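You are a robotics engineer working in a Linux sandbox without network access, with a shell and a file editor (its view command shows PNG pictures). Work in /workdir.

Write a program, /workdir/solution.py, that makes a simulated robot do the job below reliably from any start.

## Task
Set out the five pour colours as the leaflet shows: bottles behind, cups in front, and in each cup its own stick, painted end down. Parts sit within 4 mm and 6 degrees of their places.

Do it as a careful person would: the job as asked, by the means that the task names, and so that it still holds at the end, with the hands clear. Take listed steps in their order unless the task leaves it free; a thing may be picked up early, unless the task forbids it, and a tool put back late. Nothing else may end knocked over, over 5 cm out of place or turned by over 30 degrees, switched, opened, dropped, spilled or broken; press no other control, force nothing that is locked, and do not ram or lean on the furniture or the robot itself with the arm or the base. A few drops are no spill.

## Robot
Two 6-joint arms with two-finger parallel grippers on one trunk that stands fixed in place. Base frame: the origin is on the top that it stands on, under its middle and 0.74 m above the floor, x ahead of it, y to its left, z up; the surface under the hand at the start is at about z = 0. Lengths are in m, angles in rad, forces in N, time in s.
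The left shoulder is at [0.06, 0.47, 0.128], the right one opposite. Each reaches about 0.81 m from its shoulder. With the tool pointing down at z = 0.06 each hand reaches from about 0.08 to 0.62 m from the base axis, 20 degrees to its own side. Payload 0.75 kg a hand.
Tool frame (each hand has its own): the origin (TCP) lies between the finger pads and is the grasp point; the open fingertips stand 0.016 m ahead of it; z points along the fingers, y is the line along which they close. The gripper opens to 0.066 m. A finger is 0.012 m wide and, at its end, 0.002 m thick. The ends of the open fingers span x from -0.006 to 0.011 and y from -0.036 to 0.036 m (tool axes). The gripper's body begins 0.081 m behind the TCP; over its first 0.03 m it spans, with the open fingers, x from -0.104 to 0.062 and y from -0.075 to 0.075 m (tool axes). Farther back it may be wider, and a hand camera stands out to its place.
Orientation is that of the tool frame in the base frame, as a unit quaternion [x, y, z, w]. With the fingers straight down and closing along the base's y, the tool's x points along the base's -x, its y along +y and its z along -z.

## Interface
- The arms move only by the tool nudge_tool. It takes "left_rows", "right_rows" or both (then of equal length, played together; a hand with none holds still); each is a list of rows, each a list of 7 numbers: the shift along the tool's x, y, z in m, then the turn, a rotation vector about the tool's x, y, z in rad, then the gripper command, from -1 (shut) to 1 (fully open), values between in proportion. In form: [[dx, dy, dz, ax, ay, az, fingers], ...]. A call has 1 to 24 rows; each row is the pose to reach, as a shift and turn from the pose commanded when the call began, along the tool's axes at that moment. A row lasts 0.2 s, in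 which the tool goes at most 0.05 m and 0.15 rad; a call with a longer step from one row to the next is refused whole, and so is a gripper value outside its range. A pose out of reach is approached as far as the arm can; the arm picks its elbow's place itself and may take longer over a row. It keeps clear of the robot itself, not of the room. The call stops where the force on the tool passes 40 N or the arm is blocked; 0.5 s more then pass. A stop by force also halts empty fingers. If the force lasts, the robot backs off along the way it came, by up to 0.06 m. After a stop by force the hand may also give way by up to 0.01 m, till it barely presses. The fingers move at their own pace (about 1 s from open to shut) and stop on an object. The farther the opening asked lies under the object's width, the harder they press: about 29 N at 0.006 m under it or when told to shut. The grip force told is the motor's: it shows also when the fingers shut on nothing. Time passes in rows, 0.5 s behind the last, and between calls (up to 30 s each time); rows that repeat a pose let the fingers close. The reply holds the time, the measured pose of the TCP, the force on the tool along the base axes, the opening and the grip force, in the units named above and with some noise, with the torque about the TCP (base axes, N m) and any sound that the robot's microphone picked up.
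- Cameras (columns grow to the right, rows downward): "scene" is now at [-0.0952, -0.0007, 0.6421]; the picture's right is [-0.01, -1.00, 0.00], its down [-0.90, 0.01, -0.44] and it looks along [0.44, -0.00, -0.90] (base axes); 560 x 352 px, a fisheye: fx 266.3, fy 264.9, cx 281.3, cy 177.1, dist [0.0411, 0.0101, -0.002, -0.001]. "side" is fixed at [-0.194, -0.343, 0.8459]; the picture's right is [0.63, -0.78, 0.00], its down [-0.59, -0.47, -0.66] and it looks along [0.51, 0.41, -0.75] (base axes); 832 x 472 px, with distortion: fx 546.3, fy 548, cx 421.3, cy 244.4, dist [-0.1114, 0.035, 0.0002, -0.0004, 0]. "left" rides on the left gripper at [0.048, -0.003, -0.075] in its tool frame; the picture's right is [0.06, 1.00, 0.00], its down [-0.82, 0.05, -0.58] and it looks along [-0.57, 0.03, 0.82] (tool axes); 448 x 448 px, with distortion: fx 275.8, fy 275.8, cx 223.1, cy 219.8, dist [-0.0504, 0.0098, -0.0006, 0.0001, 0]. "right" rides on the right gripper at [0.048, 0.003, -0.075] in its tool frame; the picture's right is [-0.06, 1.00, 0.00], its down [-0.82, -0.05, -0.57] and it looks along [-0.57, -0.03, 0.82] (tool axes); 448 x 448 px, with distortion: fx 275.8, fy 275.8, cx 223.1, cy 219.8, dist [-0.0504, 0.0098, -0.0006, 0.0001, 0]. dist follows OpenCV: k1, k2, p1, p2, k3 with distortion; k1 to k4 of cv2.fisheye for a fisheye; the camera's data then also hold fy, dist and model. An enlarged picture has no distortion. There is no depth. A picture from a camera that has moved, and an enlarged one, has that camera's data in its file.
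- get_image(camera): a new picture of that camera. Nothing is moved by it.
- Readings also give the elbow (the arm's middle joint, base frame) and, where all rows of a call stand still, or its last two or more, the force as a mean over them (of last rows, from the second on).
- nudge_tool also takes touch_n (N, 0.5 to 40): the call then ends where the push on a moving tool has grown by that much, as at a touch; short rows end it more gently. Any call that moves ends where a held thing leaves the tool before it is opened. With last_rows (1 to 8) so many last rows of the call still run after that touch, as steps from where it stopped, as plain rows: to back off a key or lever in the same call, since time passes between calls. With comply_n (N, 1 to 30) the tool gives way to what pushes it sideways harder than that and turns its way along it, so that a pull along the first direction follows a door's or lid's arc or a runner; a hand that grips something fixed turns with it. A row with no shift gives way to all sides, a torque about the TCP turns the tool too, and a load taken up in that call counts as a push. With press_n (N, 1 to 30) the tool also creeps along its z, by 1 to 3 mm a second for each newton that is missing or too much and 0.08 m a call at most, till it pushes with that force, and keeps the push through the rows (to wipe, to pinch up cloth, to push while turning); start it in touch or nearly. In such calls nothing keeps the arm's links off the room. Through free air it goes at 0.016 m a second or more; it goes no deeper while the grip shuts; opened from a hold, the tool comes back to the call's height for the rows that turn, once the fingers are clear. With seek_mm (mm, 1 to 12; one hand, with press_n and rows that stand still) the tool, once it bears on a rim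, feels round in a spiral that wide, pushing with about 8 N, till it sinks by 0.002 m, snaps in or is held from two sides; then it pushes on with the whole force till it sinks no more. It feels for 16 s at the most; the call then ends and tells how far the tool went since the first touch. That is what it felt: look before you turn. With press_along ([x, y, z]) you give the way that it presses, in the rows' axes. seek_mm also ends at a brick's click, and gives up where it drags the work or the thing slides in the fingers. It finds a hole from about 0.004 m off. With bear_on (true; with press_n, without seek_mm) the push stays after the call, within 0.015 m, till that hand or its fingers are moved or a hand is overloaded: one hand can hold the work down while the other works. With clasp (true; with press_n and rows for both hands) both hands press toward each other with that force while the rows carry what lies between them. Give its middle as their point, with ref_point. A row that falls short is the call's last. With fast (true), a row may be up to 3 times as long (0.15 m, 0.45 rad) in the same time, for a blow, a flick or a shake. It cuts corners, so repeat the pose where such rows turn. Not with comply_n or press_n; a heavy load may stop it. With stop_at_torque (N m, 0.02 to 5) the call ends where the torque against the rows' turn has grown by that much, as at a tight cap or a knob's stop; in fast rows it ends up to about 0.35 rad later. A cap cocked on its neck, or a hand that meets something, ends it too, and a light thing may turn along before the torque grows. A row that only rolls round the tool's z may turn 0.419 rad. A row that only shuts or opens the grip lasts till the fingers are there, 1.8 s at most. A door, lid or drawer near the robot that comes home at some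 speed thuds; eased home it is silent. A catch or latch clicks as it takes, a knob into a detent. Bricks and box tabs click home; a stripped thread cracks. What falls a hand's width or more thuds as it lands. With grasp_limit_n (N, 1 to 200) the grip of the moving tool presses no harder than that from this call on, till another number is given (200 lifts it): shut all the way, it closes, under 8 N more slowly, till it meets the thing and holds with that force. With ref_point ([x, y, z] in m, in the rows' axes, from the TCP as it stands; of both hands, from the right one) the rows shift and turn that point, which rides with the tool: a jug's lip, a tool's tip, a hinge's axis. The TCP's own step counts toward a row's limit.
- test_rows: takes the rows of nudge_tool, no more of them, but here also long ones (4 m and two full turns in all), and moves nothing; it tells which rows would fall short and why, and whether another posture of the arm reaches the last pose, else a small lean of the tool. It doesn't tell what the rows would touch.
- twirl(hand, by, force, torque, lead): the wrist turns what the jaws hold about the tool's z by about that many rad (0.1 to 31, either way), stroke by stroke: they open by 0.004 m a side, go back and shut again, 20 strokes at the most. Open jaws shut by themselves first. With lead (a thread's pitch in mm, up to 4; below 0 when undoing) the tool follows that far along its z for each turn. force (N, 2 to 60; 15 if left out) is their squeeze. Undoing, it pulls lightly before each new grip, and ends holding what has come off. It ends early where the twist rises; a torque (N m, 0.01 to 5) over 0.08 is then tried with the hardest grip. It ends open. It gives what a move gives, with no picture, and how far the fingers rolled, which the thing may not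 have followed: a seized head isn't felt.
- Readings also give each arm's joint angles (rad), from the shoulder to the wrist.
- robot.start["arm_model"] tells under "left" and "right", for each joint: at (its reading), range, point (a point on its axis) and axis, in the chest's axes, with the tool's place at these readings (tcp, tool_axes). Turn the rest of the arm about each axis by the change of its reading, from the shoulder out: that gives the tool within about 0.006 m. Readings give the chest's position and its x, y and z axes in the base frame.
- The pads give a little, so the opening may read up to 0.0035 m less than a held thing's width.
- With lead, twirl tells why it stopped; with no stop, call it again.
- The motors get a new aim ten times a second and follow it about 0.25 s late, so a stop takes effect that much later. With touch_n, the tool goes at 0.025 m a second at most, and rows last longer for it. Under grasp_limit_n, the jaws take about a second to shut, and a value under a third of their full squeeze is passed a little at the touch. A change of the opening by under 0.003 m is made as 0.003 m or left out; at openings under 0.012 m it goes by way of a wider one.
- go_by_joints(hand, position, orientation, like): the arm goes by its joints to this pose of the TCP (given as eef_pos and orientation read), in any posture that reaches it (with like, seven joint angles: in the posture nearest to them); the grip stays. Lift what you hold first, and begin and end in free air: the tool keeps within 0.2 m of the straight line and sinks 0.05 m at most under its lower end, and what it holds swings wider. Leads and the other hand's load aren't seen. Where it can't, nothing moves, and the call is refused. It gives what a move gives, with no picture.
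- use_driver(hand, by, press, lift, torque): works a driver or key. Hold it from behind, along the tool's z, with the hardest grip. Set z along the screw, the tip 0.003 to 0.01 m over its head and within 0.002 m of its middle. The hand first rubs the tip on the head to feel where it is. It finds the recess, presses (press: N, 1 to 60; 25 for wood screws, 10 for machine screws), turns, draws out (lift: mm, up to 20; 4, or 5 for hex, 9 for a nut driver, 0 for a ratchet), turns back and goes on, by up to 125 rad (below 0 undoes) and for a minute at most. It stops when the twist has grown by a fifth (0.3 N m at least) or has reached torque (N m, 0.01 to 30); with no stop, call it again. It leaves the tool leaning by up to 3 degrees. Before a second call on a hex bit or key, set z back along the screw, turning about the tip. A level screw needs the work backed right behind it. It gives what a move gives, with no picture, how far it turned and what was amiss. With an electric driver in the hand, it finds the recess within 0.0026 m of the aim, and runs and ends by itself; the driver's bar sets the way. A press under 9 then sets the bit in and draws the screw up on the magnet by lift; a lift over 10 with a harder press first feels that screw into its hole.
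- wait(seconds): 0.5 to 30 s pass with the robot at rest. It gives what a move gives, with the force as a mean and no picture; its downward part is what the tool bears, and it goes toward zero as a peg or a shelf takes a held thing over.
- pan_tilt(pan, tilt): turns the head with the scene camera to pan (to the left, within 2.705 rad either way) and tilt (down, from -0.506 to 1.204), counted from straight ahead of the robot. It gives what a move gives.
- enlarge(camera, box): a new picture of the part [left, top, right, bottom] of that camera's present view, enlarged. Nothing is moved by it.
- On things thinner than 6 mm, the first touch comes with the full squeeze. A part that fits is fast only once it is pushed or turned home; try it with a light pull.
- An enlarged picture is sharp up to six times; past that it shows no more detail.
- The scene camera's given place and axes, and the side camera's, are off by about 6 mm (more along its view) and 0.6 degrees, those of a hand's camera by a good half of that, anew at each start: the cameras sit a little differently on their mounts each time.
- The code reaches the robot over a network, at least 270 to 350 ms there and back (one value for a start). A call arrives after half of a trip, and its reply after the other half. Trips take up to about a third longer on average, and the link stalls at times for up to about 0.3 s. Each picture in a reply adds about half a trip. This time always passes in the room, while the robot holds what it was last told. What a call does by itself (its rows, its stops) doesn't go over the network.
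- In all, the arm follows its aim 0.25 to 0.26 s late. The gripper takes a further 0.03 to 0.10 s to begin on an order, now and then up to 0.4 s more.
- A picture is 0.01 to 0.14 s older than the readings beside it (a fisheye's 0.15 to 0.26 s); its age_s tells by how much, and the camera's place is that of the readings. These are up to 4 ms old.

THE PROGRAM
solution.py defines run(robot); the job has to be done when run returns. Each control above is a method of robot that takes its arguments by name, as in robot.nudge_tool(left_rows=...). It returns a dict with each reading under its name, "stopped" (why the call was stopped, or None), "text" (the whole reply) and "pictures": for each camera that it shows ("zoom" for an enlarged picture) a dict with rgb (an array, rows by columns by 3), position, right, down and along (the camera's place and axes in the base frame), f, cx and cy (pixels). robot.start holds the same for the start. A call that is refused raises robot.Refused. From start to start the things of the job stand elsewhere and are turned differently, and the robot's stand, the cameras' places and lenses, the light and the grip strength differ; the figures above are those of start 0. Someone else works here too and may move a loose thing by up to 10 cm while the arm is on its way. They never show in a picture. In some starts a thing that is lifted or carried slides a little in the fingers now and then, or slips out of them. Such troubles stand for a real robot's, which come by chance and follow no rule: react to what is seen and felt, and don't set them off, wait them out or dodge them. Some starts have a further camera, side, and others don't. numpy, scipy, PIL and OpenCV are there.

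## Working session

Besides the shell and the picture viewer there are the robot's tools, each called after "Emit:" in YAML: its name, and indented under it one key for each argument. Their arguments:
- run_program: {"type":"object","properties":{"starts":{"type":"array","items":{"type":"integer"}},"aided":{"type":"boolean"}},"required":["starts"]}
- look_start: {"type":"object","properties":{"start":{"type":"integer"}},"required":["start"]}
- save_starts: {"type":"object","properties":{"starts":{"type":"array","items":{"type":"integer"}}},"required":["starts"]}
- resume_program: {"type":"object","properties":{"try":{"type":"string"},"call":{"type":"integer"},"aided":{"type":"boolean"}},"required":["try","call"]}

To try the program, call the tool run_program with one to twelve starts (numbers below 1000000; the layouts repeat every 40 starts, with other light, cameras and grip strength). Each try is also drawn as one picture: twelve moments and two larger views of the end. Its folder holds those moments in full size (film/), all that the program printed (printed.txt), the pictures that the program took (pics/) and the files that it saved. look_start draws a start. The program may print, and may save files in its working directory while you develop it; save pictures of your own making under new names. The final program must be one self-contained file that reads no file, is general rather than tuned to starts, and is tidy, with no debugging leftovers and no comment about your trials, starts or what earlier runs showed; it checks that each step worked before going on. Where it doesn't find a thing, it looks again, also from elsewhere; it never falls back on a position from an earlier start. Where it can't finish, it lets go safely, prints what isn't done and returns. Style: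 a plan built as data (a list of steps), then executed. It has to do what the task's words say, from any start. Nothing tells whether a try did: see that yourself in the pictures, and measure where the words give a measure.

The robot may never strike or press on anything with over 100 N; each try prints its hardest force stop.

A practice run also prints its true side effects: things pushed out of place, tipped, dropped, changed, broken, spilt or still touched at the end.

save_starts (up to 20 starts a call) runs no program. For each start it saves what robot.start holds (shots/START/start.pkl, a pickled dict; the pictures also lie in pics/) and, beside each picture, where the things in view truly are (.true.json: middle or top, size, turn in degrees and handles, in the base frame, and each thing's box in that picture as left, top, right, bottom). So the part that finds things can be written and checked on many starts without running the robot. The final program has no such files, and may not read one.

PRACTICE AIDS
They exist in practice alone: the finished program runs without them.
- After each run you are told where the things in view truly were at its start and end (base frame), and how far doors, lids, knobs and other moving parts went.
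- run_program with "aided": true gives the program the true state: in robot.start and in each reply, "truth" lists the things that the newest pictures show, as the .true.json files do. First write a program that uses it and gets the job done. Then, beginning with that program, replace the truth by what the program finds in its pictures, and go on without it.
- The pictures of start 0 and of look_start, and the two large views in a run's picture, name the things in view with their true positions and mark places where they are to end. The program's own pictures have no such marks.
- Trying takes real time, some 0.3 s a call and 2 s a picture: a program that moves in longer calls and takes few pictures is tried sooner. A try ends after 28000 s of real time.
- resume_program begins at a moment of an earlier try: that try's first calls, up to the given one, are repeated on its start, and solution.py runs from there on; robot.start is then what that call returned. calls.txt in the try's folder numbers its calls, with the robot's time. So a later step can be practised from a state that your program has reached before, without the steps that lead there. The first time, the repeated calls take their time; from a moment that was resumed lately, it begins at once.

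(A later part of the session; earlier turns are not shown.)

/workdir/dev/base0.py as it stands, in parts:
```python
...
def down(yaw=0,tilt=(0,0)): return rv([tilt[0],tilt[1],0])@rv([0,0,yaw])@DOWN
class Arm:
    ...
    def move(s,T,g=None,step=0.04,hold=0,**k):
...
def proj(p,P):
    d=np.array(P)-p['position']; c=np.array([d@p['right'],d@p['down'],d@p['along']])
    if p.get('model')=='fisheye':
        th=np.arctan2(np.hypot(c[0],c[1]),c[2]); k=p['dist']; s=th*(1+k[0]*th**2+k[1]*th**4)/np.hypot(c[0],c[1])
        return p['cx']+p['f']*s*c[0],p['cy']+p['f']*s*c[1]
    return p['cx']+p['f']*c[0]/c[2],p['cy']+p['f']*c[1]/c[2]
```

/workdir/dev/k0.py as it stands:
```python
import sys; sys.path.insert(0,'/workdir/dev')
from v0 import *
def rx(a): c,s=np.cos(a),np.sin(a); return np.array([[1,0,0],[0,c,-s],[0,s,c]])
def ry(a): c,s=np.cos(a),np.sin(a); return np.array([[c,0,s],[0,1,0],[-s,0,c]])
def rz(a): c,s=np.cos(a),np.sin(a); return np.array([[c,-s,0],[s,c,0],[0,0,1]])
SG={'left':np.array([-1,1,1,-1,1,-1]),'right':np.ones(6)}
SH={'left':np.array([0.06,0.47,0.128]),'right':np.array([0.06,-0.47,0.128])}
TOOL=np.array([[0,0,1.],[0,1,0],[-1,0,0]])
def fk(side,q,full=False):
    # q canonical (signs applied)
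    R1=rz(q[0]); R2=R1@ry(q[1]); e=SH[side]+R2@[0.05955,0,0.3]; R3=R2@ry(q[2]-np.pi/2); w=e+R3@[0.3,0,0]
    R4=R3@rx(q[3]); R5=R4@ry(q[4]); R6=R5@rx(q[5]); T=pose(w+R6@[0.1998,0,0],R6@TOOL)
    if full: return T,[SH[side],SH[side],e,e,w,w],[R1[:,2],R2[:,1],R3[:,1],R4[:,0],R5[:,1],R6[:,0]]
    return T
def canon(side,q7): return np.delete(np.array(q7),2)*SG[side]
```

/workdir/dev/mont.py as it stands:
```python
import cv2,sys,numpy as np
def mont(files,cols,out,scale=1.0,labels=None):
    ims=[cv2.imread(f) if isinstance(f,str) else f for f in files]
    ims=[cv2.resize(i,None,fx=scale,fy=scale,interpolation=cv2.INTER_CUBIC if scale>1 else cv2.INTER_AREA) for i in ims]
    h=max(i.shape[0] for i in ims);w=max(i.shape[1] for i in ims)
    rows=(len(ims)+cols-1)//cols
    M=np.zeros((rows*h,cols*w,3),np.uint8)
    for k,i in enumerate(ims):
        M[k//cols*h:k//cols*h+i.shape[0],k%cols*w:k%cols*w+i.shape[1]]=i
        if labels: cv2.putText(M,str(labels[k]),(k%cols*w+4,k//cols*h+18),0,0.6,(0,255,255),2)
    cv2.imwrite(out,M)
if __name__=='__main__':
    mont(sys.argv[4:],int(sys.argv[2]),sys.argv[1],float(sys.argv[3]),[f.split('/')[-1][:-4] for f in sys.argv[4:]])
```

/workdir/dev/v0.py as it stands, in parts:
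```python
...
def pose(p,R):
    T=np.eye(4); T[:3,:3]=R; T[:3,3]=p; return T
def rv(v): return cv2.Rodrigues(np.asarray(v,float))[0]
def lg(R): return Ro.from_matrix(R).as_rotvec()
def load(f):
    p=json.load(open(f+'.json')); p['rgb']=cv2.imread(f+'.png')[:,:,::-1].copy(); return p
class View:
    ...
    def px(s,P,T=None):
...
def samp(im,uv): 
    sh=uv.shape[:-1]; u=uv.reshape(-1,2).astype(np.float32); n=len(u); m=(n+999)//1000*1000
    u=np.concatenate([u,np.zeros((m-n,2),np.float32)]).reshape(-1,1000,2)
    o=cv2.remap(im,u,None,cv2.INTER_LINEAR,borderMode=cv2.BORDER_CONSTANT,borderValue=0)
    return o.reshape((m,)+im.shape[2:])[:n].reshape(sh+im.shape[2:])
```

```bash
cd /workdir; cat > dev/a3.py <<'E'
import sys; sys.path.insert(0,'/workdir/dev')
from k0 import *
from scipy.optimize import least_squares
np.set_printoptions(precision=1,suppress=True,linewidth=190)
F=pickle.load(open('dev/fits.pkl','rb'))
def ik(side,T,q):
    for _ in range(6):
        Tq,P,A=fk(side,q,True); J=np.array([np.r_[np.cross(a,Tq[:3,3]-p),a] for p,a in zip(P,A)]).T
        q=q+np.linalg.solve(J,np.r_[T[:3,3]-Tq[:3,3],lg(T[:3,:3]@Tq[:3,:3].T)])
    return q
def grav(side,q):
    T,P,A=fk(side,q,True); w=P[4]; e=P[2]
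    ms=[(0.8,(P[0]+e)/2+0.3*(e-P[0]),2),(0.75,(e+w)/2,4),(0.75,w+0.09*T[:3,2],6)]
    return np.array([sum(m*9.81*np.cross(c-P[j],[0,0,-1])@A[j] for m,c,k in ms if j<k) for j in range(6)])
def data(st,side):
    tray,V=F[st]; W=[v for v in V if v['e'].get('side')==side]
    M=[np.linalg.inv(fk(side,canon(side,v['e']['q'])))@v['T0'] for v in W]; M=pose(np.mean([m[:3,3] for m in M],0),Ro.from_matrix([m[:3,:3] for m in M]).mean().as_matrix())
    D=[]
    for v in W:
        if v['fr']>0.8 and v['n']>250:
            Tt=v['T']@np.linalg.inv(M); Tr=v['T0']@np.linalg.inv(M); q=ik(side,Tr,canon(side,v['e']['q']))
            k=np.round((Tt[1,3]-Tr[1,3]-0.005)/0.08); Tt[:3,3]-=k*0.08*np.array([-np.sin(tray[2]),np.cos(tray[2]),0])
            qc=ik(side,v['e']['cmd'],q)
            D.append(dict(q=q,Tt=Tt,Tr=Tr,tag=v['e']['tag'],g=grav(side,q),qc=qc))
    return D
BL={'joint':6,'flex':4,'base':6,'tool':6,'armrot':3,'armtr':3,'baserot':3,'servo':6,'flex2':4}
def model(side,d,p):
    z=lambda k:p.get(k,np.zeros(BL[k]))
    q=d['q']+z('joint'); q[1:5]+=z('flex')*d['g'][1:5]; q+=z('servo')*(d['qc']-d['q'])*10
    T=fk(side,q); R=rz(q[0])
    T=pose(T[:3,3]+R@z('armtr'),rv(R@z('armrot')+z('baserot'))@T[:3,:3])@pose(z('tool')[:3],rv(z('tool')[3:]))
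    c=np.array([0.3,0.15,0]); B=rv(z('base')[3:])
    return pose(B@(T[:3,3]-c)+c+z('base')[:3],B@T[:3,:3])
def fitm(side,D,names):
    def un(x):
        p={};i=0
        for n in names: p[n]=x[i:i+BL[n]]; i+=BL[n]
        return p
    def rs(x):
        p=un(x); o=[]
        for d in D:
            T=model(side,d,p); o.append(np.r_[d['Tt'][:3,3]-T[:3,3],lg(d['Tt'][:3,:3]@T[:3,:3].T)*0.2])
        return np.array(o)
    r=least_squares(lambda x:np.r_[rs(x).ravel(),x*0.003],np.zeros(sum(BL[n] for n in names)))
    return un(r.x),rs(r.x)
if __name__=='__main__':
  for st in F:
    for side in('left','right'):
        D=[d for d in data(st,side) if d['tag']=='view']; print(st,side,len(D))
        for names in(['base','tool','joint'],['base','tool','joint','flex'],['base','tool','armrot','armtr'],['base','tool','joint','flex','armrot'],['base','tool','joint','flex','armrot','servo']):
            p,r=fitm(side,D,names); print('  ',r.std(0)*1e3,{k:np.round(v*1e3).astype(int).tolist() for k,v in p.items()})
E
python3 dev/a3.py
```

```text
0 left 13
   [0.5 0.6 0.4 0.6 0.5 0.3] {'base': [20, 4, -11, 14, 3, -20], 'tool': [2, -2, -5, -2, 6, -49], 'joint': [-13, -9, 1, 91, 66, -49]}
   [0.5 0.6 0.3 0.5 0.5 0.3] {'base': [19, 5, -16, 17, 7, -20], 'tool': [2, -3, -7, -2, 5, -49], 'joint': [-13, -11, 47, 91, 65, -49], 'flex': [0, -14, -26, -9]}
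   [0.7 1.  2.2 0.7 0.5 3. ] {'base': [15, -1, -3, -2, 6, -41], 'tool': [2, -4, -5, -3, 7, -65], 'armrot': [100, 67, 47], 'armtr': [-13, 18, -3]}
   [0.4 0.5 0.3 0.5 0.5 0.3] {'base': [20, 5, -14, 15, 7, -21], 'tool': [2, -3, -7, -2, 5, -43], 'joint': [-13, -8, 48, 89, 63, -43], 'flex': [0, -14, -30, -4], 'armrot': [4, -2, 14]}
   [0.4 0.5 0.4 0.5 0.5 0.3] {'base': [20, 5, -15, 16, 6, -21], 'tool': [2, -3, -8, -2, 5, -44], 'joint': [-13, -7, 57, 90, 63, -44], 'flex': [-1, -17, -28, -11], 'armrot': [2, -1, 13], 'servo': [-10, 9, 0, 0, -6, -18]}
0 right 16
   [0.2 0.3 0.5 0.2 0.3 0.1] {'base': [9, 9, 5, 9, -2, -1], 'tool': [2, 1, -2, -4, -2, -3], 'joint': [-5, 13, -8, 14, -6, -3]}
   [0.2 0.3 0.3 0.2 0.3 0.1] {'base': [9, 9, 5, 9, -4, -1], 'tool': [2, 1, -2, -5, -2, -3], 'joint': [-5, 19, 34, 14, -6, -3], 'flex': [-1, -13, 1, 15]}
   [0.3 0.4 0.7 0.2 0.4 0.4] {'base': [13, 6, -1, 0, 1, -5], 'tool': [2, 2, -3, -4, -4, -5], 'armrot': [14, -8, -1], 'armtr': [3, 4, -1]}
   [0.2 0.3 0.3 0.2 0.3 0.1] {'base': [9, 9, 6, 9, -5, -1], 'tool': [2, 1, -2, -5, -2, -3], 'joint': [-4, 19, 39, 12, -5, -3], 'flex': [-1, -15, 1, 16], 'armrot': [2, -1, -1]}
   [0.2 0.3 0.3 0.2 0.3 0.1] {'base': [9, 9, 5, 9, -4, -1], 'tool': [2, 1, -2, -5, -2, -3], 'joint': [-4, 18, 36, 13, -5, -3], 'flex': [-1, -14, 4, 15], 'armrot': [2, 0, 0], 'servo': [4, 0, -4, 8, -9, -2]}
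3 left 21
   [0.5 0.5 0.4 0.6 0.6 0.2] {'base': [-6, 13, -7, 7, 0, -13], 'tool': [4, -2, -5, 1, -7, -25], 'joint': [-12, -2, -7, 17, -50, -25]}
   [0.4 0.4 0.4 0.5 0.6 0.2] {'base': [-5, 12, -6, 3, -1, -14], 'tool': [4, -2, -5, 1, -6, -25], 'joint': [-13, -6, -7, 18, -48, -25], 'flex': [1, 0, 0, -5]}
   [0.6 0.6 1.1 0.7 0.6 1.1] {'base': [-11, 10, -2, 7, 5, -26], 'tool': [4, -2, -5, 0, -8, -47], 'armrot': [20, -60, 2], 'armtr': [11, 4, -2]}
   [0.4 0.4 0.4 0.5 0.6 0.2] {'base': [-6, 12, -8, 4, 0, -14], 'tool': [3, -2, -4, 1, -6, -22], 'joint': [-13, -12, -22, 18, -52, -22], 'flex': [1, 5, 1, -7], 'armrot': [0, 8, 7]}
   [0.4 0.4 0.4 0.5 0.6 0.2] {'base': [-6, 12, -8, 4, -1, -14], 'tool': [3, -2, -5, 1, -6, -22], 'joint': [-13, -12, -19, 17, -53, -22], 'flex': [1, 4, -3, -8], 'armrot': [1, 9, 7], 'servo': [-8, -1, -5, -9, -5, -15]}
3 right 17
   [0.4 0.3 0.5 0.2 0.5 0.1] {'base': [7, 10, 10, 16, -6, -14], 'tool': [0, -1, -1, -2, 0, -8], 'joint': [-16, 16, -3, 35, 23, -8]}
   [0.4 0.3 0.5 0.3 0.4 0.1] {'base': [7, 10, 12, 17, -8, -14], 'tool': [0, -1, 0, -2, 0, -8], 'joint': [-16, 22, 25, 35, 23, -8], 'flex': [-1, -9, 5, 17]}
   [0.6 0.6 1.1 0.2 0.6 1.4] {'base': [20, 6, 2, 10, -7, -26], 'tool': [0, 1, -1, -3, 1, -19], 'armrot': [38, 29, -6], 'armtr': [-5, 9, 1]}
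   [0.4 0.2 0.5 0.3 0.4 0.1] {'base': [7, 11, 14, 18, -9, -14], 'tool': [0, -1, -1, -2, 1, -8], 'joint': [-16, 28, 41, 34, 26, -8], 'flex': [-1, -13, 5, 20], 'armrot': [3, -7, -1]}
   [0.4 0.2 0.4 0.3 0.4 0.1] {'base': [7, 11, 14, 18, -9, -14], 'tool': [0, -1, -1, -2, 0, -8], 'joint': [-16, 27, 32, 34, 26, -8], 'flex': [-1, -11, 5, 19], 'armrot': [2, -7, 0], 'servo': [-4, -1, -5, -1, -10, -4]}
```

```bash
cd /workdir; cat > dev/a4.py <<'E'
from a3 import *
for st,side in((0,'left'),(3,'right')):
    D=data(st,side); p,r=fitm(side,[d for d in D if d['tag']=='view'],['base','tool','joint','flex'])
    for d in D:
        if d['tag']=='small':
            T=model(side,d,p); print((d['Tt'][:3,3]-T[:3,3])*1e3,lg(d['Tt'][:3,:3]@T[:3,:3].T)*1e3,np.round((d['qc']-d['q'])*1e3).astype(int),np.round(d['q']*1e3).astype(int))
for st in F:
  for side in('left','right'):
    L=pickle.load(open(f'runs/005_start{st}/log.pkl','rb')); prev=None; X=[]
    for e in L:
        if e.get('side')==side and e['kind']=='move':
            q=canon(side,e['q']); qc=ik(side,e['cmd'],q)
            if prev is not None: X.append(np.r_[qc-q,np.sign(q-prev)*(abs(q-prev)>0.004),grav(side,q)])
            prev=q
    X=np.array(X); print(st,side)
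    for j in range(6):
        m=X[:,6+j]!=0; A=np.c_[np.ones(m.sum()),X[m,6+j],X[m,12+j]]; c=np.linalg.lstsq(A,X[m,j],rcond=1e-3)[0]; print('   ',j,c*1e3,'res',np.round(np.std(A@c-X[m,j])*1e3,1),'g',X[m,12+j].mean().round(2),X[m,12+j].std().round(2)) if st==0 else 0
E
python3 dev/a4.py
```

```text
[0.5 0.5 1.1] [-3.   1.4 -2. ] [  4  -1 -23  -1   4   3] [-1075    72  1701     1  1389 -1075]
[0.1 0.2 0.8] [-2.   2.5 -1.8] [  7  -1 -20  -1   4   8] [-1072    77  1692     1  1390 -1072]
[0.2 0.4 0.5] [-3.2  1.3 -1.9] [  4 -20  -8  -2   0   5] [-1071    83  1697     2  1390 -1072]
[-0.1  0.4  0.8] [-2.7  2.  -1.4] [ -2  -4 -20  -2   7   0] [-1061    58  1720     2  1381 -1063]
[0.2 0.2 0.6] [-1.7  1.6 -1.3] [ -1   0 -20  -2   6   1] [-1067    62  1709     2  1385 -1068]
[0.2 0.5 0.7] [-3.1  2.2 -1.6] [ -2  -5 -20  -2   6  -1] [-1070    72  1682     2  1406 -1071]
[0.1 0.5 0.6] [-1.8  1.6 -1.5] [ -1  -6 -19  -2   6   0] [-1070    72  1673     2  1416 -1072]
[0.3 0.4 0.5] [-1.3  1.3 -1.2] [ -1  -6 -12  -3   1   0] [-1071    72  1666     3  1421 -1072]
[0.1 0.4 0.8] [-1.3  0.1 -0.9] [-1 -5 -7 -2  2  0] [-1070    73  1669     2  1410 -1071]
[-0.   0.1  0.7] [-0.7 -0.5 -1.1] [-1 -3 -7 -2  0 -1] [-1070    73  1677     2  1402 -1071]
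[0.3 0.5 0.6] [-1.2  0.8 -1.4] [-1 -3 -2 -2 -4  0] [-1071    74  1681     2  1396 -1072]
[-0.6  0.3 -0.9] [-1.9 -5.8 -1.3] [  2  -9 -16   1   3   5] [1190  473 1123   -1 1568 1187]
[-0.6  0.3 -0.7] [-2.1 -5.3 -1.4] [  2  -7 -11   1   0   5] [1192  483 1098   -1 1578 1189]
0 left
    0 [0.5 2.2 0. ] res 2.5 g 0.0 0.0
    1 [-2.3  9.2 -2.1] res 3.8 g 4.43 1.46
    2 [-131.     5.8   36.8] res 4.1 g 3.26 0.07
    3 [  0.2   1.9 -26.2] res 2.8 g -0.0 0.07
    4 [  2.3   2.  -52.1] res 4.8 g -0.01 0.06
    5 [-0.   2.8  0. ] res 3.2 g 0.0 0.0
0 right
    0 [-0.1  1.6  0. ] res 1.7 g 0.0 0.0
    1 [10.8 13.7 -4.2] res 3.4 g 6.17 1.4
    2 [ 4.9  8.8 -4.5] res 3.5 g 3.27 0.06
    3 [  0.4   0.6 -30.9] res 2.5 g -0.0 0.1
    4 [ 0.7  3.9 12.8] res 3.4 g -0.03 0.06
    5 [0.7 2.9 0. ] res 2.7 g -0.0 0.0
3 left
3 right
```

```bash
cd /workdir; cat > solution.py <<'E'
import sys; sys.path.insert(0,'/workdir/dev')
from base0 import *
def run(robot):
    log=[]
    A={s:Arm(robot,s,log) for s in('left','right')}
    park={'left':pose([0.25,0.52,0.28],down(0)),'right':pose([0.25,-0.52,0.28],down(0))}
    for s,a in A.items():
        T=a.cmd.copy(); T[2,3]=max(T[2,3],0.28); a.move(T); a.move(park[s])
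    robot.pan_tilt(pan=0.2,tilt=0.92)
    p=robot.get_image(camera='scene')['pictures']['scene']
    for P,h in (([0.3,0.1,0.02],95),([0.35,0.45,0.03],80),([0.33,-0.22,0.05],85),([0.65,0.15,0.13],80),([0.455,-0.09,0.06],55)):
        u,v=proj(p,P); robot.enlarge(camera='scene',box=[int(max(u-h,0)),int(max(v-h,0)),int(min(u+h,559)),int(min(v+h,351))])
E
python3 - <<'E'
import json,glob,numpy as np
D={}
for i in range(40):
    for f in glob.glob(f'/workdir/shots/{i}/pics/*.true.json'):
        for t in json.load(open(f))['things']: D.setdefault(i,{})[t['name']]=t
b=[];c=[];sp=[]
for i,th in D.items():
    B=np.array([t['centre'][:2] for n,t in th.items() if 'bottle' in n]); C=np.array([t['centre'][:2] for n,t in th.items() if 'cup' in n])
    md=lambda A:min(np.linalg.norm(A[a]-A[b]) for a in range(5) for b in range(a))
    rb=np.linalg.norm(B-[0.06,-0.47],axis=1); rc=np.linalg.norm(C-[0.06,0.47],axis=1)
    b.append([rb.min(),rb.max(),md(B),rc.min(),rc.max(),md(C),th['teal tipped stick']['centre'][1]])
    if 'colours leaflet' in th: print(i,th['colours leaflet'])
b=np.array(b); print(b.min(0).round(3),b.max(0).round(3)); print(np.sort(b[:,-1]))
E
```

```text
1 {'name': 'colours leaflet', 'centre': [0.647, 0.106, 0.133], 'size': [0.42, 0.193, 0.265], 'yaw': -85.0, 'tilt': 0, 'foot_top_z': [0.0, 0.265], 'box': [96, 250, 458, 452]}
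2 {'name': 'colours leaflet', 'centre': [0.643, 0.237, 0.133], 'size': [0.42, 0.193, 0.265], 'yaw': -88.0, 'tilt': 0, 'foot_top_z': [0.0, 0.265], 'box': [-12, 219, 211, 454]}
18 {'name': 'colours leaflet', 'centre': [0.644, 0.28, 0.133], 'size': [0.42, 0.193, 0.265], 'yaw': -79.0, 'tilt': 0, 'foot_top_z': [0.0, 0.265], 'box': [222, 247, 458, 454]}
25 {'name': 'colours leaflet', 'centre': [0.705, 0.247, 0.133], 'size': [0.42, 0.193, 0.265], 'yaw': -94.0, 'tilt': 0, 'foot_top_z': [0.0, 0.265], 'box': [-12, 230, 227, 454]}
31 {'name': 'colours leaflet', 'centre': [0.655, 0.264, 0.133], 'size': [0.42, 0.193, 0.265], 'yaw': -107.0, 'tilt': 0, 'foot_top_z': [0.0, 0.265], 'box': [-11, 159, 231, 454]}
35 {'name': 'colours leaflet', 'centre': [0.612, 0.159, 0.133], 'size': [0.42, 0.193, 0.265], 'yaw': -86.0, 'tilt': 0, 'foot_top_z': [0.0, 0.265], 'box': [115, 221, 458, 453]}
[ 0.184  0.423  0.056  0.158  0.388  0.08  -0.063] [0.347 0.611 0.136 0.245 0.558 0.145 0.038]
[-0.063 -0.063 -0.063 -0.063 -0.063 -0.063 -0.063 -0.063 -0.063 -0.063
 -0.062 -0.062 -0.062 -0.062 -0.062 -0.062 -0.062 -0.013 -0.013 -0.013
 -0.012 -0.012 -0.012  0.037  0.037  0.037  0.037  0.037  0.037  0.037
  0.037  0.037  0.037  0.037  0.037  0.037  0.038  0.038  0.038  0.038]
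```

Emit:
run_program:
  starts: [41,42,44,45,47,49]

```text
start 41: the program ran to its end; ended at 10 s after 11 calls; force stops 0; side effects: none; picture: runs/006_start41/film.png
truly, at the start (base frame, m): sealed copper bottle middle [0.264, -0.217, 0.052], turned 6.0 degrees; copper class cup middle [0.437, 0.434, 0.035], turned -104.0 degrees; copper tipped stick middle [0.455, -0.083, 0.063], turned -90.0 degrees; sealed teal bottle middle [0.473, -0.218, 0.052], turned 146.0 degrees; teal class cup middle [0.389, 0.533, 0.035], turned -6.0 degrees; teal tipped stick middle [0.455, 0.037, 0.063], turned -90.0 degrees; sealed violet bottle middle [0.337, -0.125, 0.052], turned -88.0 degrees; violet class cup middle [0.448, 0.236, 0.035], turned 35.0 degrees; violet tipped stick middle [0.455, -0.123, 0.063], turned -90.0 degrees; sealed berry bottle middle [0.207, -0.165, 0.052], turned -105.0 degrees; berry class cup middle [0.247, 0.443, 0.035], turned 142.0 degrees; berry tipped stick middle [0.455, 0.002, 0.063], turned -90.0 degrees; sealed gold bottle middle [0.328, -0.184, 0.052], turned 168.0 degrees; gold class cup middle [0.258, 0.589, 0.035], turned -79.0 degrees; gold tipped stick middle [0.455, -0.043, 0.063], turned -90.0 degrees; kitchen roll middle [0.72, 0.7, 0.115], turned -70.0 degrees
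truly, at the end (base frame, m): sealed copper bottle middle [0.264, -0.217, 0.052], turned 6.0 degrees; copper class cup middle [0.437, 0.434, 0.035], turned -104.0 degrees; copper tipped stick middle [0.455, -0.083, 0.063], turned -90.0 degrees; sealed teal bottle middle [0.473, -0.218, 0.052], turned 146.0 degrees; teal class cup middle [0.389, 0.533, 0.035], turned -6.0 degrees; teal tipped stick middle [0.455, 0.037, 0.063], turned -90.0 degrees; sealed violet bottle middle [0.337, -0.125, 0.052], turned -88.0 degrees; violet class cup middle [0.448, 0.236, 0.035], turned 35.0 degrees; violet tipped stick middle [0.455, -0.123, 0.063], turned -90.0 degrees; sealed berry bottle middle [0.207, -0.165, 0.052], turned -105.0 degrees; berry class cup middle [0.247, 0.443, 0.035], turned 142.0 degrees; berry tipped stick middle [0.455, 0.002, 0.063], turned -90.0 degrees; sealed gold bottle middle [0.328, -0.184, 0.052], turned 168.0 degrees; gold class cup middle [0.258, 0.589, 0.035], turned -79.0 degrees; gold tipped stick middle [0.455, -0.043, 0.063], turned -90.0 degrees

start 42: the program ran to its end; ended at 10 s after 11 calls; force stops 0; side effects: none; picture: runs/006_start42/film.png
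truly, at the start (base frame, m): sealed copper bottle middle [0.203, -0.34, 0.052], turned 21.0 degrees; copper class cup middle [0.418, 0.33, 0.035], turned -74.0 degrees; copper tipped stick middle [0.455, -0.183, 0.063], turned -90.0 degrees; sealed teal bottle middle [0.527, -0.343, 0.052], turned 82.0 degrees; teal class cup middle [0.368, 0.487, 0.035], turned 11.0 degrees; teal tipped stick middle [0.455, -0.063, 0.063], turned -90.0 degrees; sealed violet bottle middle [0.359, -0.224, 0.052], turned -71.0 degrees; violet class cup middle [0.469, 0.201, 0.035], turned 164.0 degrees; violet tipped stick middle [0.455, -0.223, 0.063], turned -90.0 degrees; sealed berry bottle middle [0.204, -0.224, 0.052], turned -75.0 degrees; berry class cup middle [0.194, 0.311, 0.035], turned 41.0 degrees; berry tipped stick middle [0.455, -0.098, 0.063], turned -90.0 degrees; sealed gold bottle middle [0.32, -0.315, 0.052], turned -111.0 degrees; gold class cup middle [0.223, 0.455, 0.035], turned 176.0 degrees; gold tipped stick middle [0.455, -0.143, 0.063], turned -90.0 degrees; colours leaflet middle [0.643, 0.237, 0.133], turned -88.0 degrees
truly, at the end (base frame, m): sealed copper bottle middle [0.203, -0.34, 0.052], turned 21.0 degrees; copper class cup middle [0.418, 0.33, 0.035], turned -74.0 degrees; copper tipped stick middle [0.455, -0.183, 0.063], turned -90.0 degrees; sealed teal bottle middle [0.527, -0.343, 0.052], turned 82.0 degrees; teal class cup middle [0.368, 0.487, 0.035], turned 11.0 degrees; teal tipped stick middle [0.455, -0.063, 0.063], turned -90.0 degrees; sealed violet bottle middle [0.359, -0.224, 0.052], turned -71.0 degrees; violet class cup middle [0.469, 0.201, 0.035], turned 164.0 degrees; violet tipped stick middle [0.455, -0.223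, 0.063], turned -90.0 degrees; sealed berry bottle middle [0.204, -0.224, 0.052], turned -75.0 degrees; berry class cup middle [0.194, 0.311, 0.035], turned 41.0 degrees; berry tipped stick middle [0.455, -0.098, 0.063], turned -90.0 degrees; sealed gold bottle middle [0.32, -0.315, 0.052], turned -111.0 degrees; gold class cup middle [0.223, 0.455, 0.035], turned 176.0 degrees; gold tipped stick middle [0.455, -0.143, 0.063], turned -90.0 degrees

start 44: the program ran to its end; ended at 11 s after 11 calls; force stops 0; side effects: none; picture: runs/006_start44/film.png
truly, at the start (base frame, m): sealed copper bottle middle [0.196, -0.141, 0.052], turned -99.0 degrees; copper class cup middle [0.393, 0.428, 0.035], turned -120.0 degrees; copper tipped stick middle [0.455, -0.082, 0.063], turned -90.0 degrees; sealed teal bottle middle [0.538, -0.159, 0.052], turned -119.0 degrees; teal class cup middle [0.413, 0.572, 0.035], turned -19.0 degrees; teal tipped stick middle [0.455, 0.038, 0.063], turned -90.0 degrees; sealed violet bottle middle [0.267, -0.206, 0.052], turned 139.0 degrees; violet class cup middle [0.495, 0.318, 0.035], turned -79.0 degrees; violet tipped stick middle [0.455, -0.122, 0.063], turned -90.0 degrees; sealed berry bottle middle [0.151, -0.047, 0.052], turned -71.0 degrees; berry class cup middle [0.255, 0.452, 0.035], turned 157.0 degrees; berry tipped stick middle [0.455, 0.002, 0.063], turned -90.0 degrees; sealed gold bottle middle [0.332, -0.272, 0.052], turned -67.0 degrees; gold class cup middle [0.276, 0.567, 0.035], turned -166.0 degrees; gold tipped stick middle [0.455, -0.042, 0.063], turned -90.0 degrees; kitchen roll middle [0.72, 0.7, 0.115], turned -70.0 degrees
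truly, at the end (base frame, m): sealed copper bottle middle [0.196, -0.141, 0.052], turned -99.0 degrees; copper class cup middle [0.393, 0.428, 0.035], turned -120.0 degrees; copper tipped stick middle [0.455, -0.082, 0.063], turned -90.0 degrees; sealed teal bottle middle [0.538, -0.159, 0.052], turned -119.0 degrees; teal class cup middle [0.413, 0.572, 0.035], turned -19.0 degrees; teal tipped stick middle [0.455, 0.038, 0.063], turned -90.0 degrees; sealed violet bottle middle [0.267, -0.206, 0.052], turned 139.0 degrees; violet class cup middle [0.495, 0.318, 0.035], turned -79.0 degrees; violet tipped stick middle [0.455, -0.122, 0.063], turned -90.0 degrees; sealed berry bottle middle [0.151, -0.047, 0.052], turned -71.0 degrees; berry class cup middle [0.255, 0.452, 0.035], turned 157.0 degrees; berry tipped stick middle [0.455, 0.002, 0.063], turned -90.0 degrees; sealed gold bottle middle [0.332, -0.272, 0.052], turned -67.0 degrees; gold class cup middle [0.276, 0.567, 0.035], turned -166.0 degrees; gold tipped stick middle [0.455, -0.042, 0.063], turned -90.0 degrees

start 45: the program ran to its end; ended at 11 s after 11 calls; force stops 0; side effects: none; picture: runs/006_start45/film.png
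truly, at the start (base frame, m): sealed copper bottle middle [0.186, -0.197, 0.052], turned -33.0 degrees; copper class cup middle [0.422, 0.435, 0.035], turned -92.0 degrees; copper tipped stick middle [0.455, -0.083, 0.063], turned -90.0 degrees; sealed teal bottle middle [0.446, -0.244, 0.052], turned -36.0 degrees; teal class cup middle [0.399, 0.53, 0.035], turned -40.0 degrees; teal tipped stick middle [0.455, 0.037, 0.063], turned -90.0 degrees; sealed violet bottle middle [0.342, -0.101, 0.052], turned -47.0 degrees; violet class cup middle [0.442, 0.34, 0.035], turned 57.0 degrees; violet tipped stick middle [0.455, -0.123, 0.063], turned -90.0 degrees; sealed berry bottle middle [0.188, -0.135, 0.052], turned -64.0 degrees; berry class cup middle [0.255, 0.447, 0.035], turned 143.0 degrees; berry tipped stick middle [0.455, 0.002, 0.063], turned -90.0 degrees; sealed gold bottle middle [0.26, -0.198, 0.052], turned -45.0 degrees; gold class cup middle [0.307, 0.556, 0.035], turned -171.0 degrees; gold tipped stick middle [0.455, -0.043, 0.063], turned -90.0 degrees; kitchen roll middle [0.72, 0.7, 0.115], turned -70.0 degrees
truly, at the end (base frame, m): sealed copper bottle middle [0.186, -0.197, 0.052], turned -33.0 degrees; copper class cup middle [0.422, 0.435, 0.035], turned -92.0 degrees; copper tipped stick middle [0.455, -0.083, 0.063], turned -90.0 degrees; sealed teal bottle middle [0.446, -0.244, 0.052], turned -36.0 degrees; teal class cup middle [0.399, 0.53, 0.035], turned -40.0 degrees; teal tipped stick middle [0.455, 0.037, 0.063], turned -90.0 degrees; sealed violet bottle middle [0.342, -0.101, 0.052], turned -47.0 degrees; violet class cup middle [0.442, 0.34, 0.035], turned 57.0 degrees; violet tipped stick middle [0.455, -0.123,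 0.063], turned -90.0 degrees; sealed berry bottle middle [0.188, -0.135, 0.052], turned -64.0 degrees; berry class cup middle [0.255, 0.447, 0.035], turned 143.0 degrees; berry tipped stick middle [0.455, 0.002, 0.063], turned -90.0 degrees; sealed gold bottle middle [0.26, -0.198, 0.052], turned -45.0 degrees; gold class cup middle [0.307, 0.556, 0.035], turned -171.0 degrees; gold tipped stick middle [0.455, -0.043, 0.063], turned -90.0 degrees

start 47: the program ran to its end; ended at 10 s after 11 calls; force stops 0; side effects: none; picture: runs/006_start47/film.png
truly, at the start (base frame, m): sealed copper bottle middle [0.189, -0.217, 0.052], turned -92.0 degrees; copper class cup middle [0.501, 0.317, 0.035], turned -85.0 degrees; copper tipped stick middle [0.455, -0.183, 0.063], turned -90.0 degrees; sealed teal bottle middle [0.472, -0.308, 0.052], turned -96.0 degrees; teal class cup middle [0.508, 0.439, 0.035], turned 75.0 degrees; teal tipped stick middle [0.455, -0.063, 0.063], turned -90.0 degrees; sealed violet bottle middle [0.365, -0.216, 0.052], turned -57.0 degrees; violet class cup middle [0.454, 0.188, 0.035], turned 25.0 degrees; violet tipped stick middle [0.455, -0.223, 0.063], turned -90.0 degrees; sealed berry bottle middle [0.256, -0.255, 0.052], turned -80.0 degrees; berry class cup middle [0.192, 0.336, 0.035], turned 86.0 degrees; berry tipped stick middle [0.455, -0.098, 0.063], turned -90.0 degrees; sealed gold bottle middle [0.281, -0.359, 0.052], turned -53.0 degrees; gold class cup middle [0.397, 0.386, 0.035], turned 165.0 degrees; gold tipped stick middle [0.455, -0.143, 0.063], turned -90.0 degrees; kitchen roll middle [0.72, 0.6, 0.115], turned -70.0 degrees
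truly, at the end (base frame, m): sealed copper bottle middle [0.189, -0.217, 0.052], turned -92.0 degrees; copper class cup middle [0.501, 0.317, 0.035], turned -85.0 degrees; copper tipped stick middle [0.455, -0.183, 0.063], turned -90.0 degrees; sealed teal bottle middle [0.472, -0.308, 0.052], turned -96.0 degrees; teal class cup middle [0.508, 0.439, 0.035], turned 75.0 degrees; teal tipped stick middle [0.455, -0.063, 0.063], turned -90.0 degrees; sealed violet bottle middle [0.365, -0.216, 0.052], turned -57.0 degrees; violet class cup middle [0.454, 0.188, 0.035], turned 25.0 degrees; violet tipped stick middle [0.455, -0.223, 0.063], turned -90.0 degrees; sealed berry bottle middle [0.256, -0.255, 0.052], turned -80.0 degrees; berry class cup middle [0.192, 0.336, 0.035], turned 86.0 degrees; berry tipped stick middle [0.455, -0.098, 0.063], turned -90.0 degrees; sealed gold bottle middle [0.281, -0.359, 0.052], turned -53.0 degrees; gold class cup middle [0.397, 0.386, 0.035], turned 165.0 degrees; gold tipped stick middle [0.455, -0.143, 0.063], turned -90.0 degrees

start 49: the program ran to its end; ended at 10 s after 11 calls; force stops 0; side effects: none; picture: runs/006_start49/film.png
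truly, at the start (base frame, m): sealed copper bottle middle [0.237, -0.332, 0.052], turned 143.0 degrees; copper class cup middle [0.436, 0.351, 0.035], turned -89.0 degrees; copper tipped stick middle [0.455, -0.182, 0.063], turned -90.0 degrees; sealed teal bottle middle [0.527, -0.285, 0.052], turned 113.0 degrees; teal class cup middle [0.485, 0.44, 0.035], turned -53.0 degrees; teal tipped stick middle [0.455, -0.062, 0.063], turned -90.0 degrees; sealed violet bottle middle [0.397, -0.216, 0.052], turned -88.0 degrees; violet class cup middle [0.5, 0.214, 0.035], turned 86.0 degrees; violet tipped stick middle [0.455, -0.222, 0.063], turned -90.0 degrees; sealed berry bottle middle [0.282, -0.203, 0.052], turned -56.0 degrees; berry class cup middle [0.358, 0.326, 0.035], turned 104.0 degrees; berry tipped stick middle [0.455, -0.098, 0.063], turned -90.0 degrees; sealed gold bottle middle [0.336, -0.357, 0.052], turned -43.0 degrees; gold class cup middle [0.193, 0.343, 0.035], turned -160.0 degrees; gold tipped stick middle [0.455, -0.142, 0.063], turned -90.0 degrees; kitchen roll middle [0.72, 0.6, 0.115], turned -70.0 degrees
truly, at the end (base frame, m): sealed copper bottle middle [0.237, -0.332, 0.052], turned 143.0 degrees; copper class cup middle [0.436, 0.351, 0.035], turned -89.0 degrees; copper tipped stick middle [0.455, -0.182, 0.063], turned -90.0 degrees; sealed teal bottle middle [0.527, -0.285, 0.052], turned 113.0 degrees; teal class cup middle [0.485, 0.44, 0.035], turned -53.0 degrees; teal tipped stick middle [0.455, -0.062, 0.063], turned -90.0 degrees; sealed violet bottle middle [0.397, -0.216, 0.052], turned -88.0 degrees; violet class cup middle [0.5, 0.214, 0.035], turned 86.0 degrees; violet tipped stick middle [0.455, -0.222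, 0.063], turned -90.0 degrees; sealed berry bottle middle [0.282, -0.203, 0.052], turned -56.0 degrees; berry class cup middle [0.358, 0.326, 0.035], turned 104.0 degrees; berry tipped stick middle [0.455, -0.098, 0.063], turned -90.0 degrees; sealed gold bottle middle [0.336, -0.357, 0.052], turned -43.0 degrees; gold class cup middle [0.193, 0.343, 0.035], turned -160.0 degrees; gold tipped stick middle [0.455, -0.142, 0.063], turned -90.0 degrees
```

```bash
cd /workdir
python3 - <<'E'
import sys; sys.path.insert(0,'/workdir/dev')
from mont import mont
import glob
fs=[sorted(glob.glob(d+'/pics/*zoom.png'))[3] for d in sorted(glob.glob('/workdir/runs/006_*'))]
mont(fs,3,'/workdir/dev/m.png',0.9)
E
cat > dev/a5.py <<'E'
from v0 import *
import glob,collections
np.set_printoptions(precision=2,suppress=True,linewidth=190)
S=collections.defaultdict(list)
for i in range(40):
  for cam in('scene','side','left','right'):
    f=f'/workdir/shots/{i}/pics/000_{cam}'; v=View(load(f)); im=v.rgb.astype(float)
    th=json.load(open(f+'.true.json'))['things']
    g=np.stack(np.meshgrid(np.arange(0.1,0.6,0.02),np.arange(-0.4,0.6,0.02),[0]),-1).reshape(-1,3); u=v.px(g); u=u[(u>0).all(1)&(u[:,0]<v.w-1)&(u[:,1]<v.h-1)].astype(int)
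    if len(u)<50: continue
    c=im[u[:,1],u[:,0]]; c=c[(c.max(1)>90)&(c.min(1)>0.7*c.max(1))]; w=np.median(c,0); S['table '+cam].append(w)
    if cam not in('side','scene'): continue
    for t in th:
        n=t['name']; b=np.clip(t['box'],0,None); 
        if 'cup' in n or 'bottle' in n:
            p=(im[b[1]:b[3],b[0]:b[2]]/w).reshape(-1,3)
            if len(p)<50: continue
            hsv=cv2.cvtColor(p[None].astype(np.float32),cv2.COLOR_RGB2HSV)[0]; k=hsv[:,1]>np.percentile(hsv[:,1],80); 
            m=np.median(p[k],0); S[n+' '+cam].append(cv2.cvtColor(m[None,None].astype(np.float32),cv2.COLOR_RGB2HSV)[0,0])
for k,x in sorted(S.items()): print(k,len(x),np.percentile(x,[5,50,95],axis=0).T.ravel())
E
cd dev; python3 a5.py
```

```text
Traceback (most recent call last):
  File "/workdir/dev/a5.py", line 14, in <module>
    n=t['name']; b=np.clip(t['box'],0,None);
                           ~^^^^^^^
KeyError: 'box'
```

View /workdir/dev/m.png

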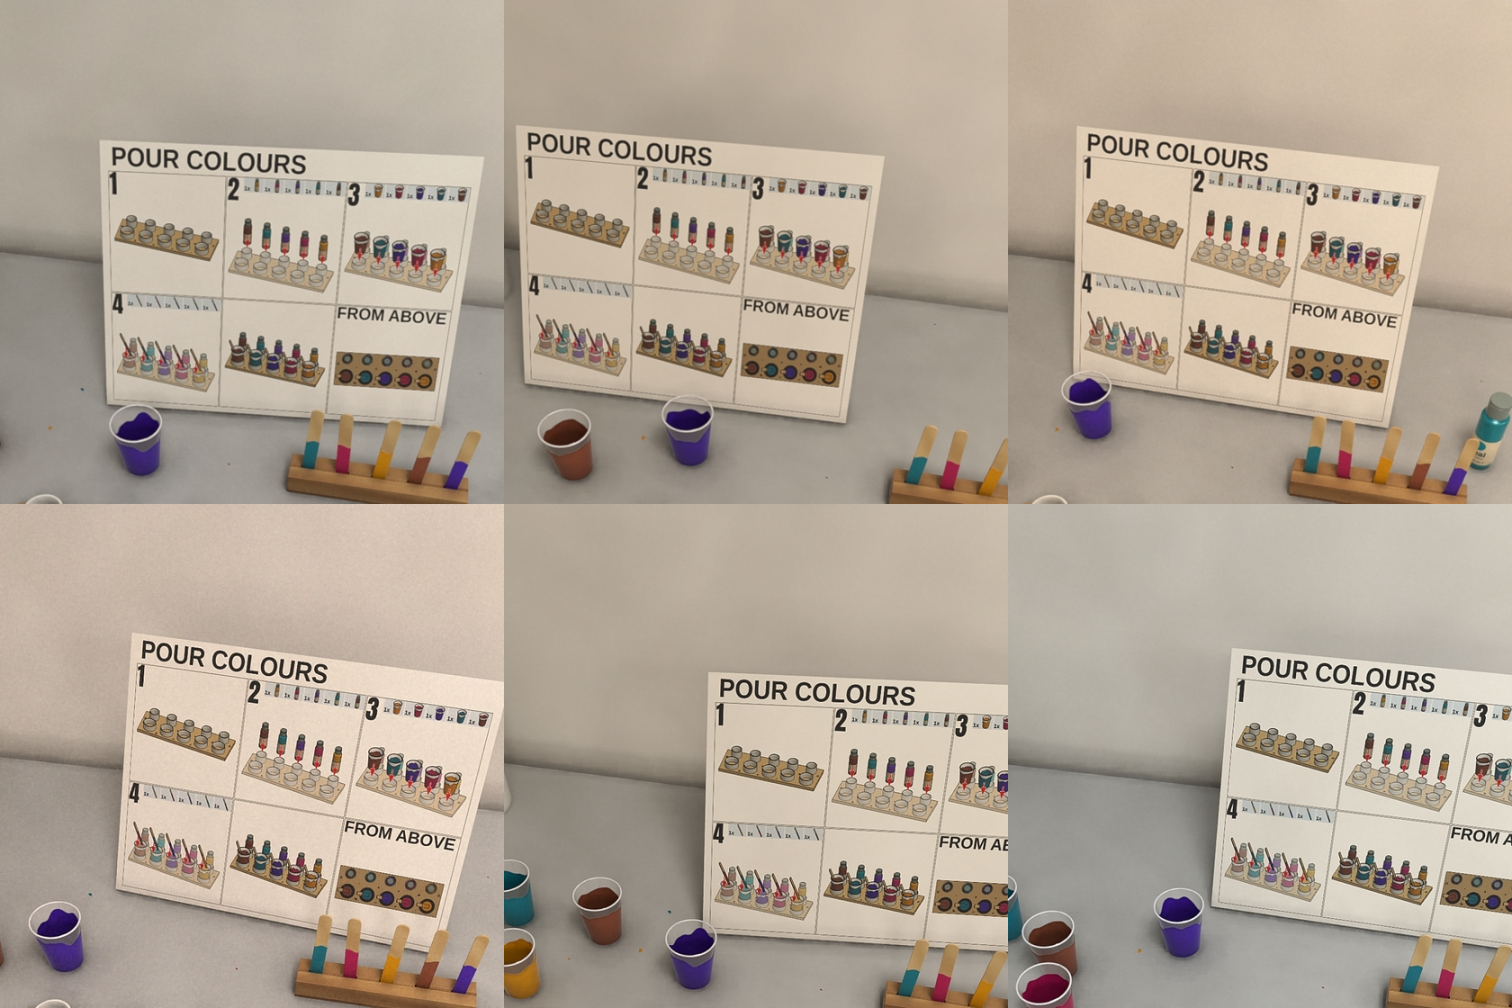

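```bash
cd /workdir/dev; sed -i "s/    for t in th:/    for t in [t for t in th if 'box' in t]:/" a5.py; python3 a5.py; python3 - <<'E'
from v0 import *
import glob
np.set_printoptions(precision=2,suppress=True,linewidth=190)
for d in sorted(glob.glob('/workdir/runs/006_*'))[:4]:
    fs=sorted(glob.glob(d+'/pics/*zoom.png')); v=View(load(fs[4][:-4])); im=cv2.blur(v.rgb.astype(np.float32),(5,5))
    y0=-0.1 if d[-2:] in('42','47','49') else 0
    w=np.median(samp(im,v.px([[0.40,y+y0,0] for y in np.arange(-0.05,0.05,0.01)])),0)
    hsv=cv2.cvtColor(im/w,cv2.COLOR_RGB2HSV)
    m=(hsv[...,1]>0.25); X=hsv[m]; 
    from scipy.cluster.vq import kmeans2
    F=np.c_[X[:,1]*np.cos(np.radians(X[:,0]))*2,X[:,1]*np.sin(np.radians(X[:,0]))*2,X[:,2]*0.3]
    c,l=kmeans2(F,12,minit='++',seed=1); print(d[-2:],[ (int((l==k).sum()),*np.round(np.median(X[l==k],0),2).tolist()) for k in np.argsort([np.median(X[l==k,0]) for k in range(12)])].__repr__().replace('0000000','')[:0], ' '.join('%d:%.0f/%.2f/%.2f'%((l==k).sum(),*np.median(X[l==k],0)) for k in np.argsort([np.median(X[l==k,0]) for k in range(12)])))
E
```

```text
berry class cup scene 40 [335.5  336.79 339.27   0.75   0.88   0.93   0.47   0.52   0.61]
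berry class cup side 40 [336.2  338.61 347.07   0.71   0.81   0.98   0.27   0.61   0.8 ]
copper class cup scene 37 [12.25 14.54 17.65  0.48  0.54  0.66  0.38  0.48  0.57]
copper class cup side 40 [11.07 14.9  22.5   0.44  0.56  0.89  0.17  0.45  0.61]
gold class cup scene 40 [33.94 36.42 37.64  0.74  0.81  0.93  0.65  0.76  0.85]
gold class cup side 38 [29.22 36.07 37.47  0.81  0.84  1.    0.35  0.78  0.95]
sealed berry bottle scene 40 [336.09 338.91 344.19   0.46   0.51   0.58   0.81   0.87   0.9 ]
sealed berry bottle side 40 [332.84 335.6  341.77   0.53   0.6    0.69   0.66   0.88   0.98]
sealed copper bottle scene 40 [12.92 15.31 18.75  0.31  0.36  0.41  0.61  0.65  0.71]
sealed copper bottle side 40 [11.8  13.26 15.36  0.3   0.41  0.45  0.48  0.62  0.74]
sealed gold bottle scene 40 [33.9  36.28 37.89  0.52  0.58  0.65  0.84  0.9   0.95]
sealed gold bottle side 40 [35.24 38.06 39.55  0.52  0.64  0.75  0.72  0.93  1.04]
sealed teal bottle scene 40 [177.59 186.31 190.01   0.32   0.46   0.6    0.62   0.69   0.75]
sealed teal bottle side 40 [186.03 188.29 189.68   0.39   0.58   0.68   0.53   0.71   0.81]
sealed violet bottle scene 40 [262.36 269.27 309.58   0.33   0.43   0.51   0.57   0.73   0.81]
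sealed violet bottle side 40 [262.68 264.85 276.03   0.42   0.52   0.58   0.53   0.78   0.88]
table left 40 [131.95 156.   173.1  126.95 149.5  164.2  119.95 140.   155.03]
table right 40 [141.03 162.   199.05 133.9  154.   193.05 122.95 147.5  188.1 ]
table scene 40 [140.9  159.   175.1  135.85 153.   166.1  128.   144.   164.05]
table side 40 [141.95 158.5  174.65 136.95 155.5  167.37 129.95 147.   162.53]
teal class cup scene 39 [190.43 191.7  193.04   0.65   0.7    0.77   0.45   0.57   0.61]
teal class cup side 40 [190.11 191.82 193.07   0.65   0.73   0.93   0.17   0.53   0.64]
violet class cup scene 39 [253.43 255.34 257.12   0.67   0.81   0.86   0.46   0.54   0.65]
violet class cup side 40 [250.73 255.44 257.33   0.69   0.83   0.97   0.22   0.54   0.73]
41  1366:16/0.58/0.68 17452:30/0.51/0.82 20776:35/0.40/0.95 11929:36/0.34/0.94 3303:38/0.74/0.89 2548:189/0.68/0.69 1252:189/0.41/0.62 853:257/0.72/0.82 2284:264/0.56/0.81 1078:265/0.36/0.70 1271:341/0.76/0.81 754:345/0.36/0.58
42  1200:16/0.59/0.70 17516:30/0.50/0.81 5506:34/0.30/0.68 18822:35/0.41/0.93 15693:37/0.36/1.03 1196:38/0.89/1.03 1038:190/0.68/0.70 920:257/0.72/0.81 2483:264/0.56/0.80 1172:264/0.36/0.67 1078:341/0.76/0.87 436:346/0.43/0.60
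44  1275:16/0.58/0.68 9741:30/0.51/0.65 7258:32/0.49/0.94 5378:35/0.31/0.72 21773:36/0.39/0.97 1698:39/0.71/0.85 1258:39/0.87/0.97 636:188/0.34/0.65 2018:189/0.69/0.67 813:189/0.52/0.60 1496:257/0.66/0.75 1128:341/0.75/0.82
45  1312:16/0.58/0.68 16796:30/0.50/0.81 5471:34/0.30/0.68 18049:35/0.40/0.89 9693:37/0.35/1.06 1315:38/0.87/0.99 1247:189/0.40/0.65 2752:189/0.66/0.71 2538:263/0.58/0.83 1646:267/0.39/0.67 1270:341/0.75/0.80 616:346/0.39/0.59
```

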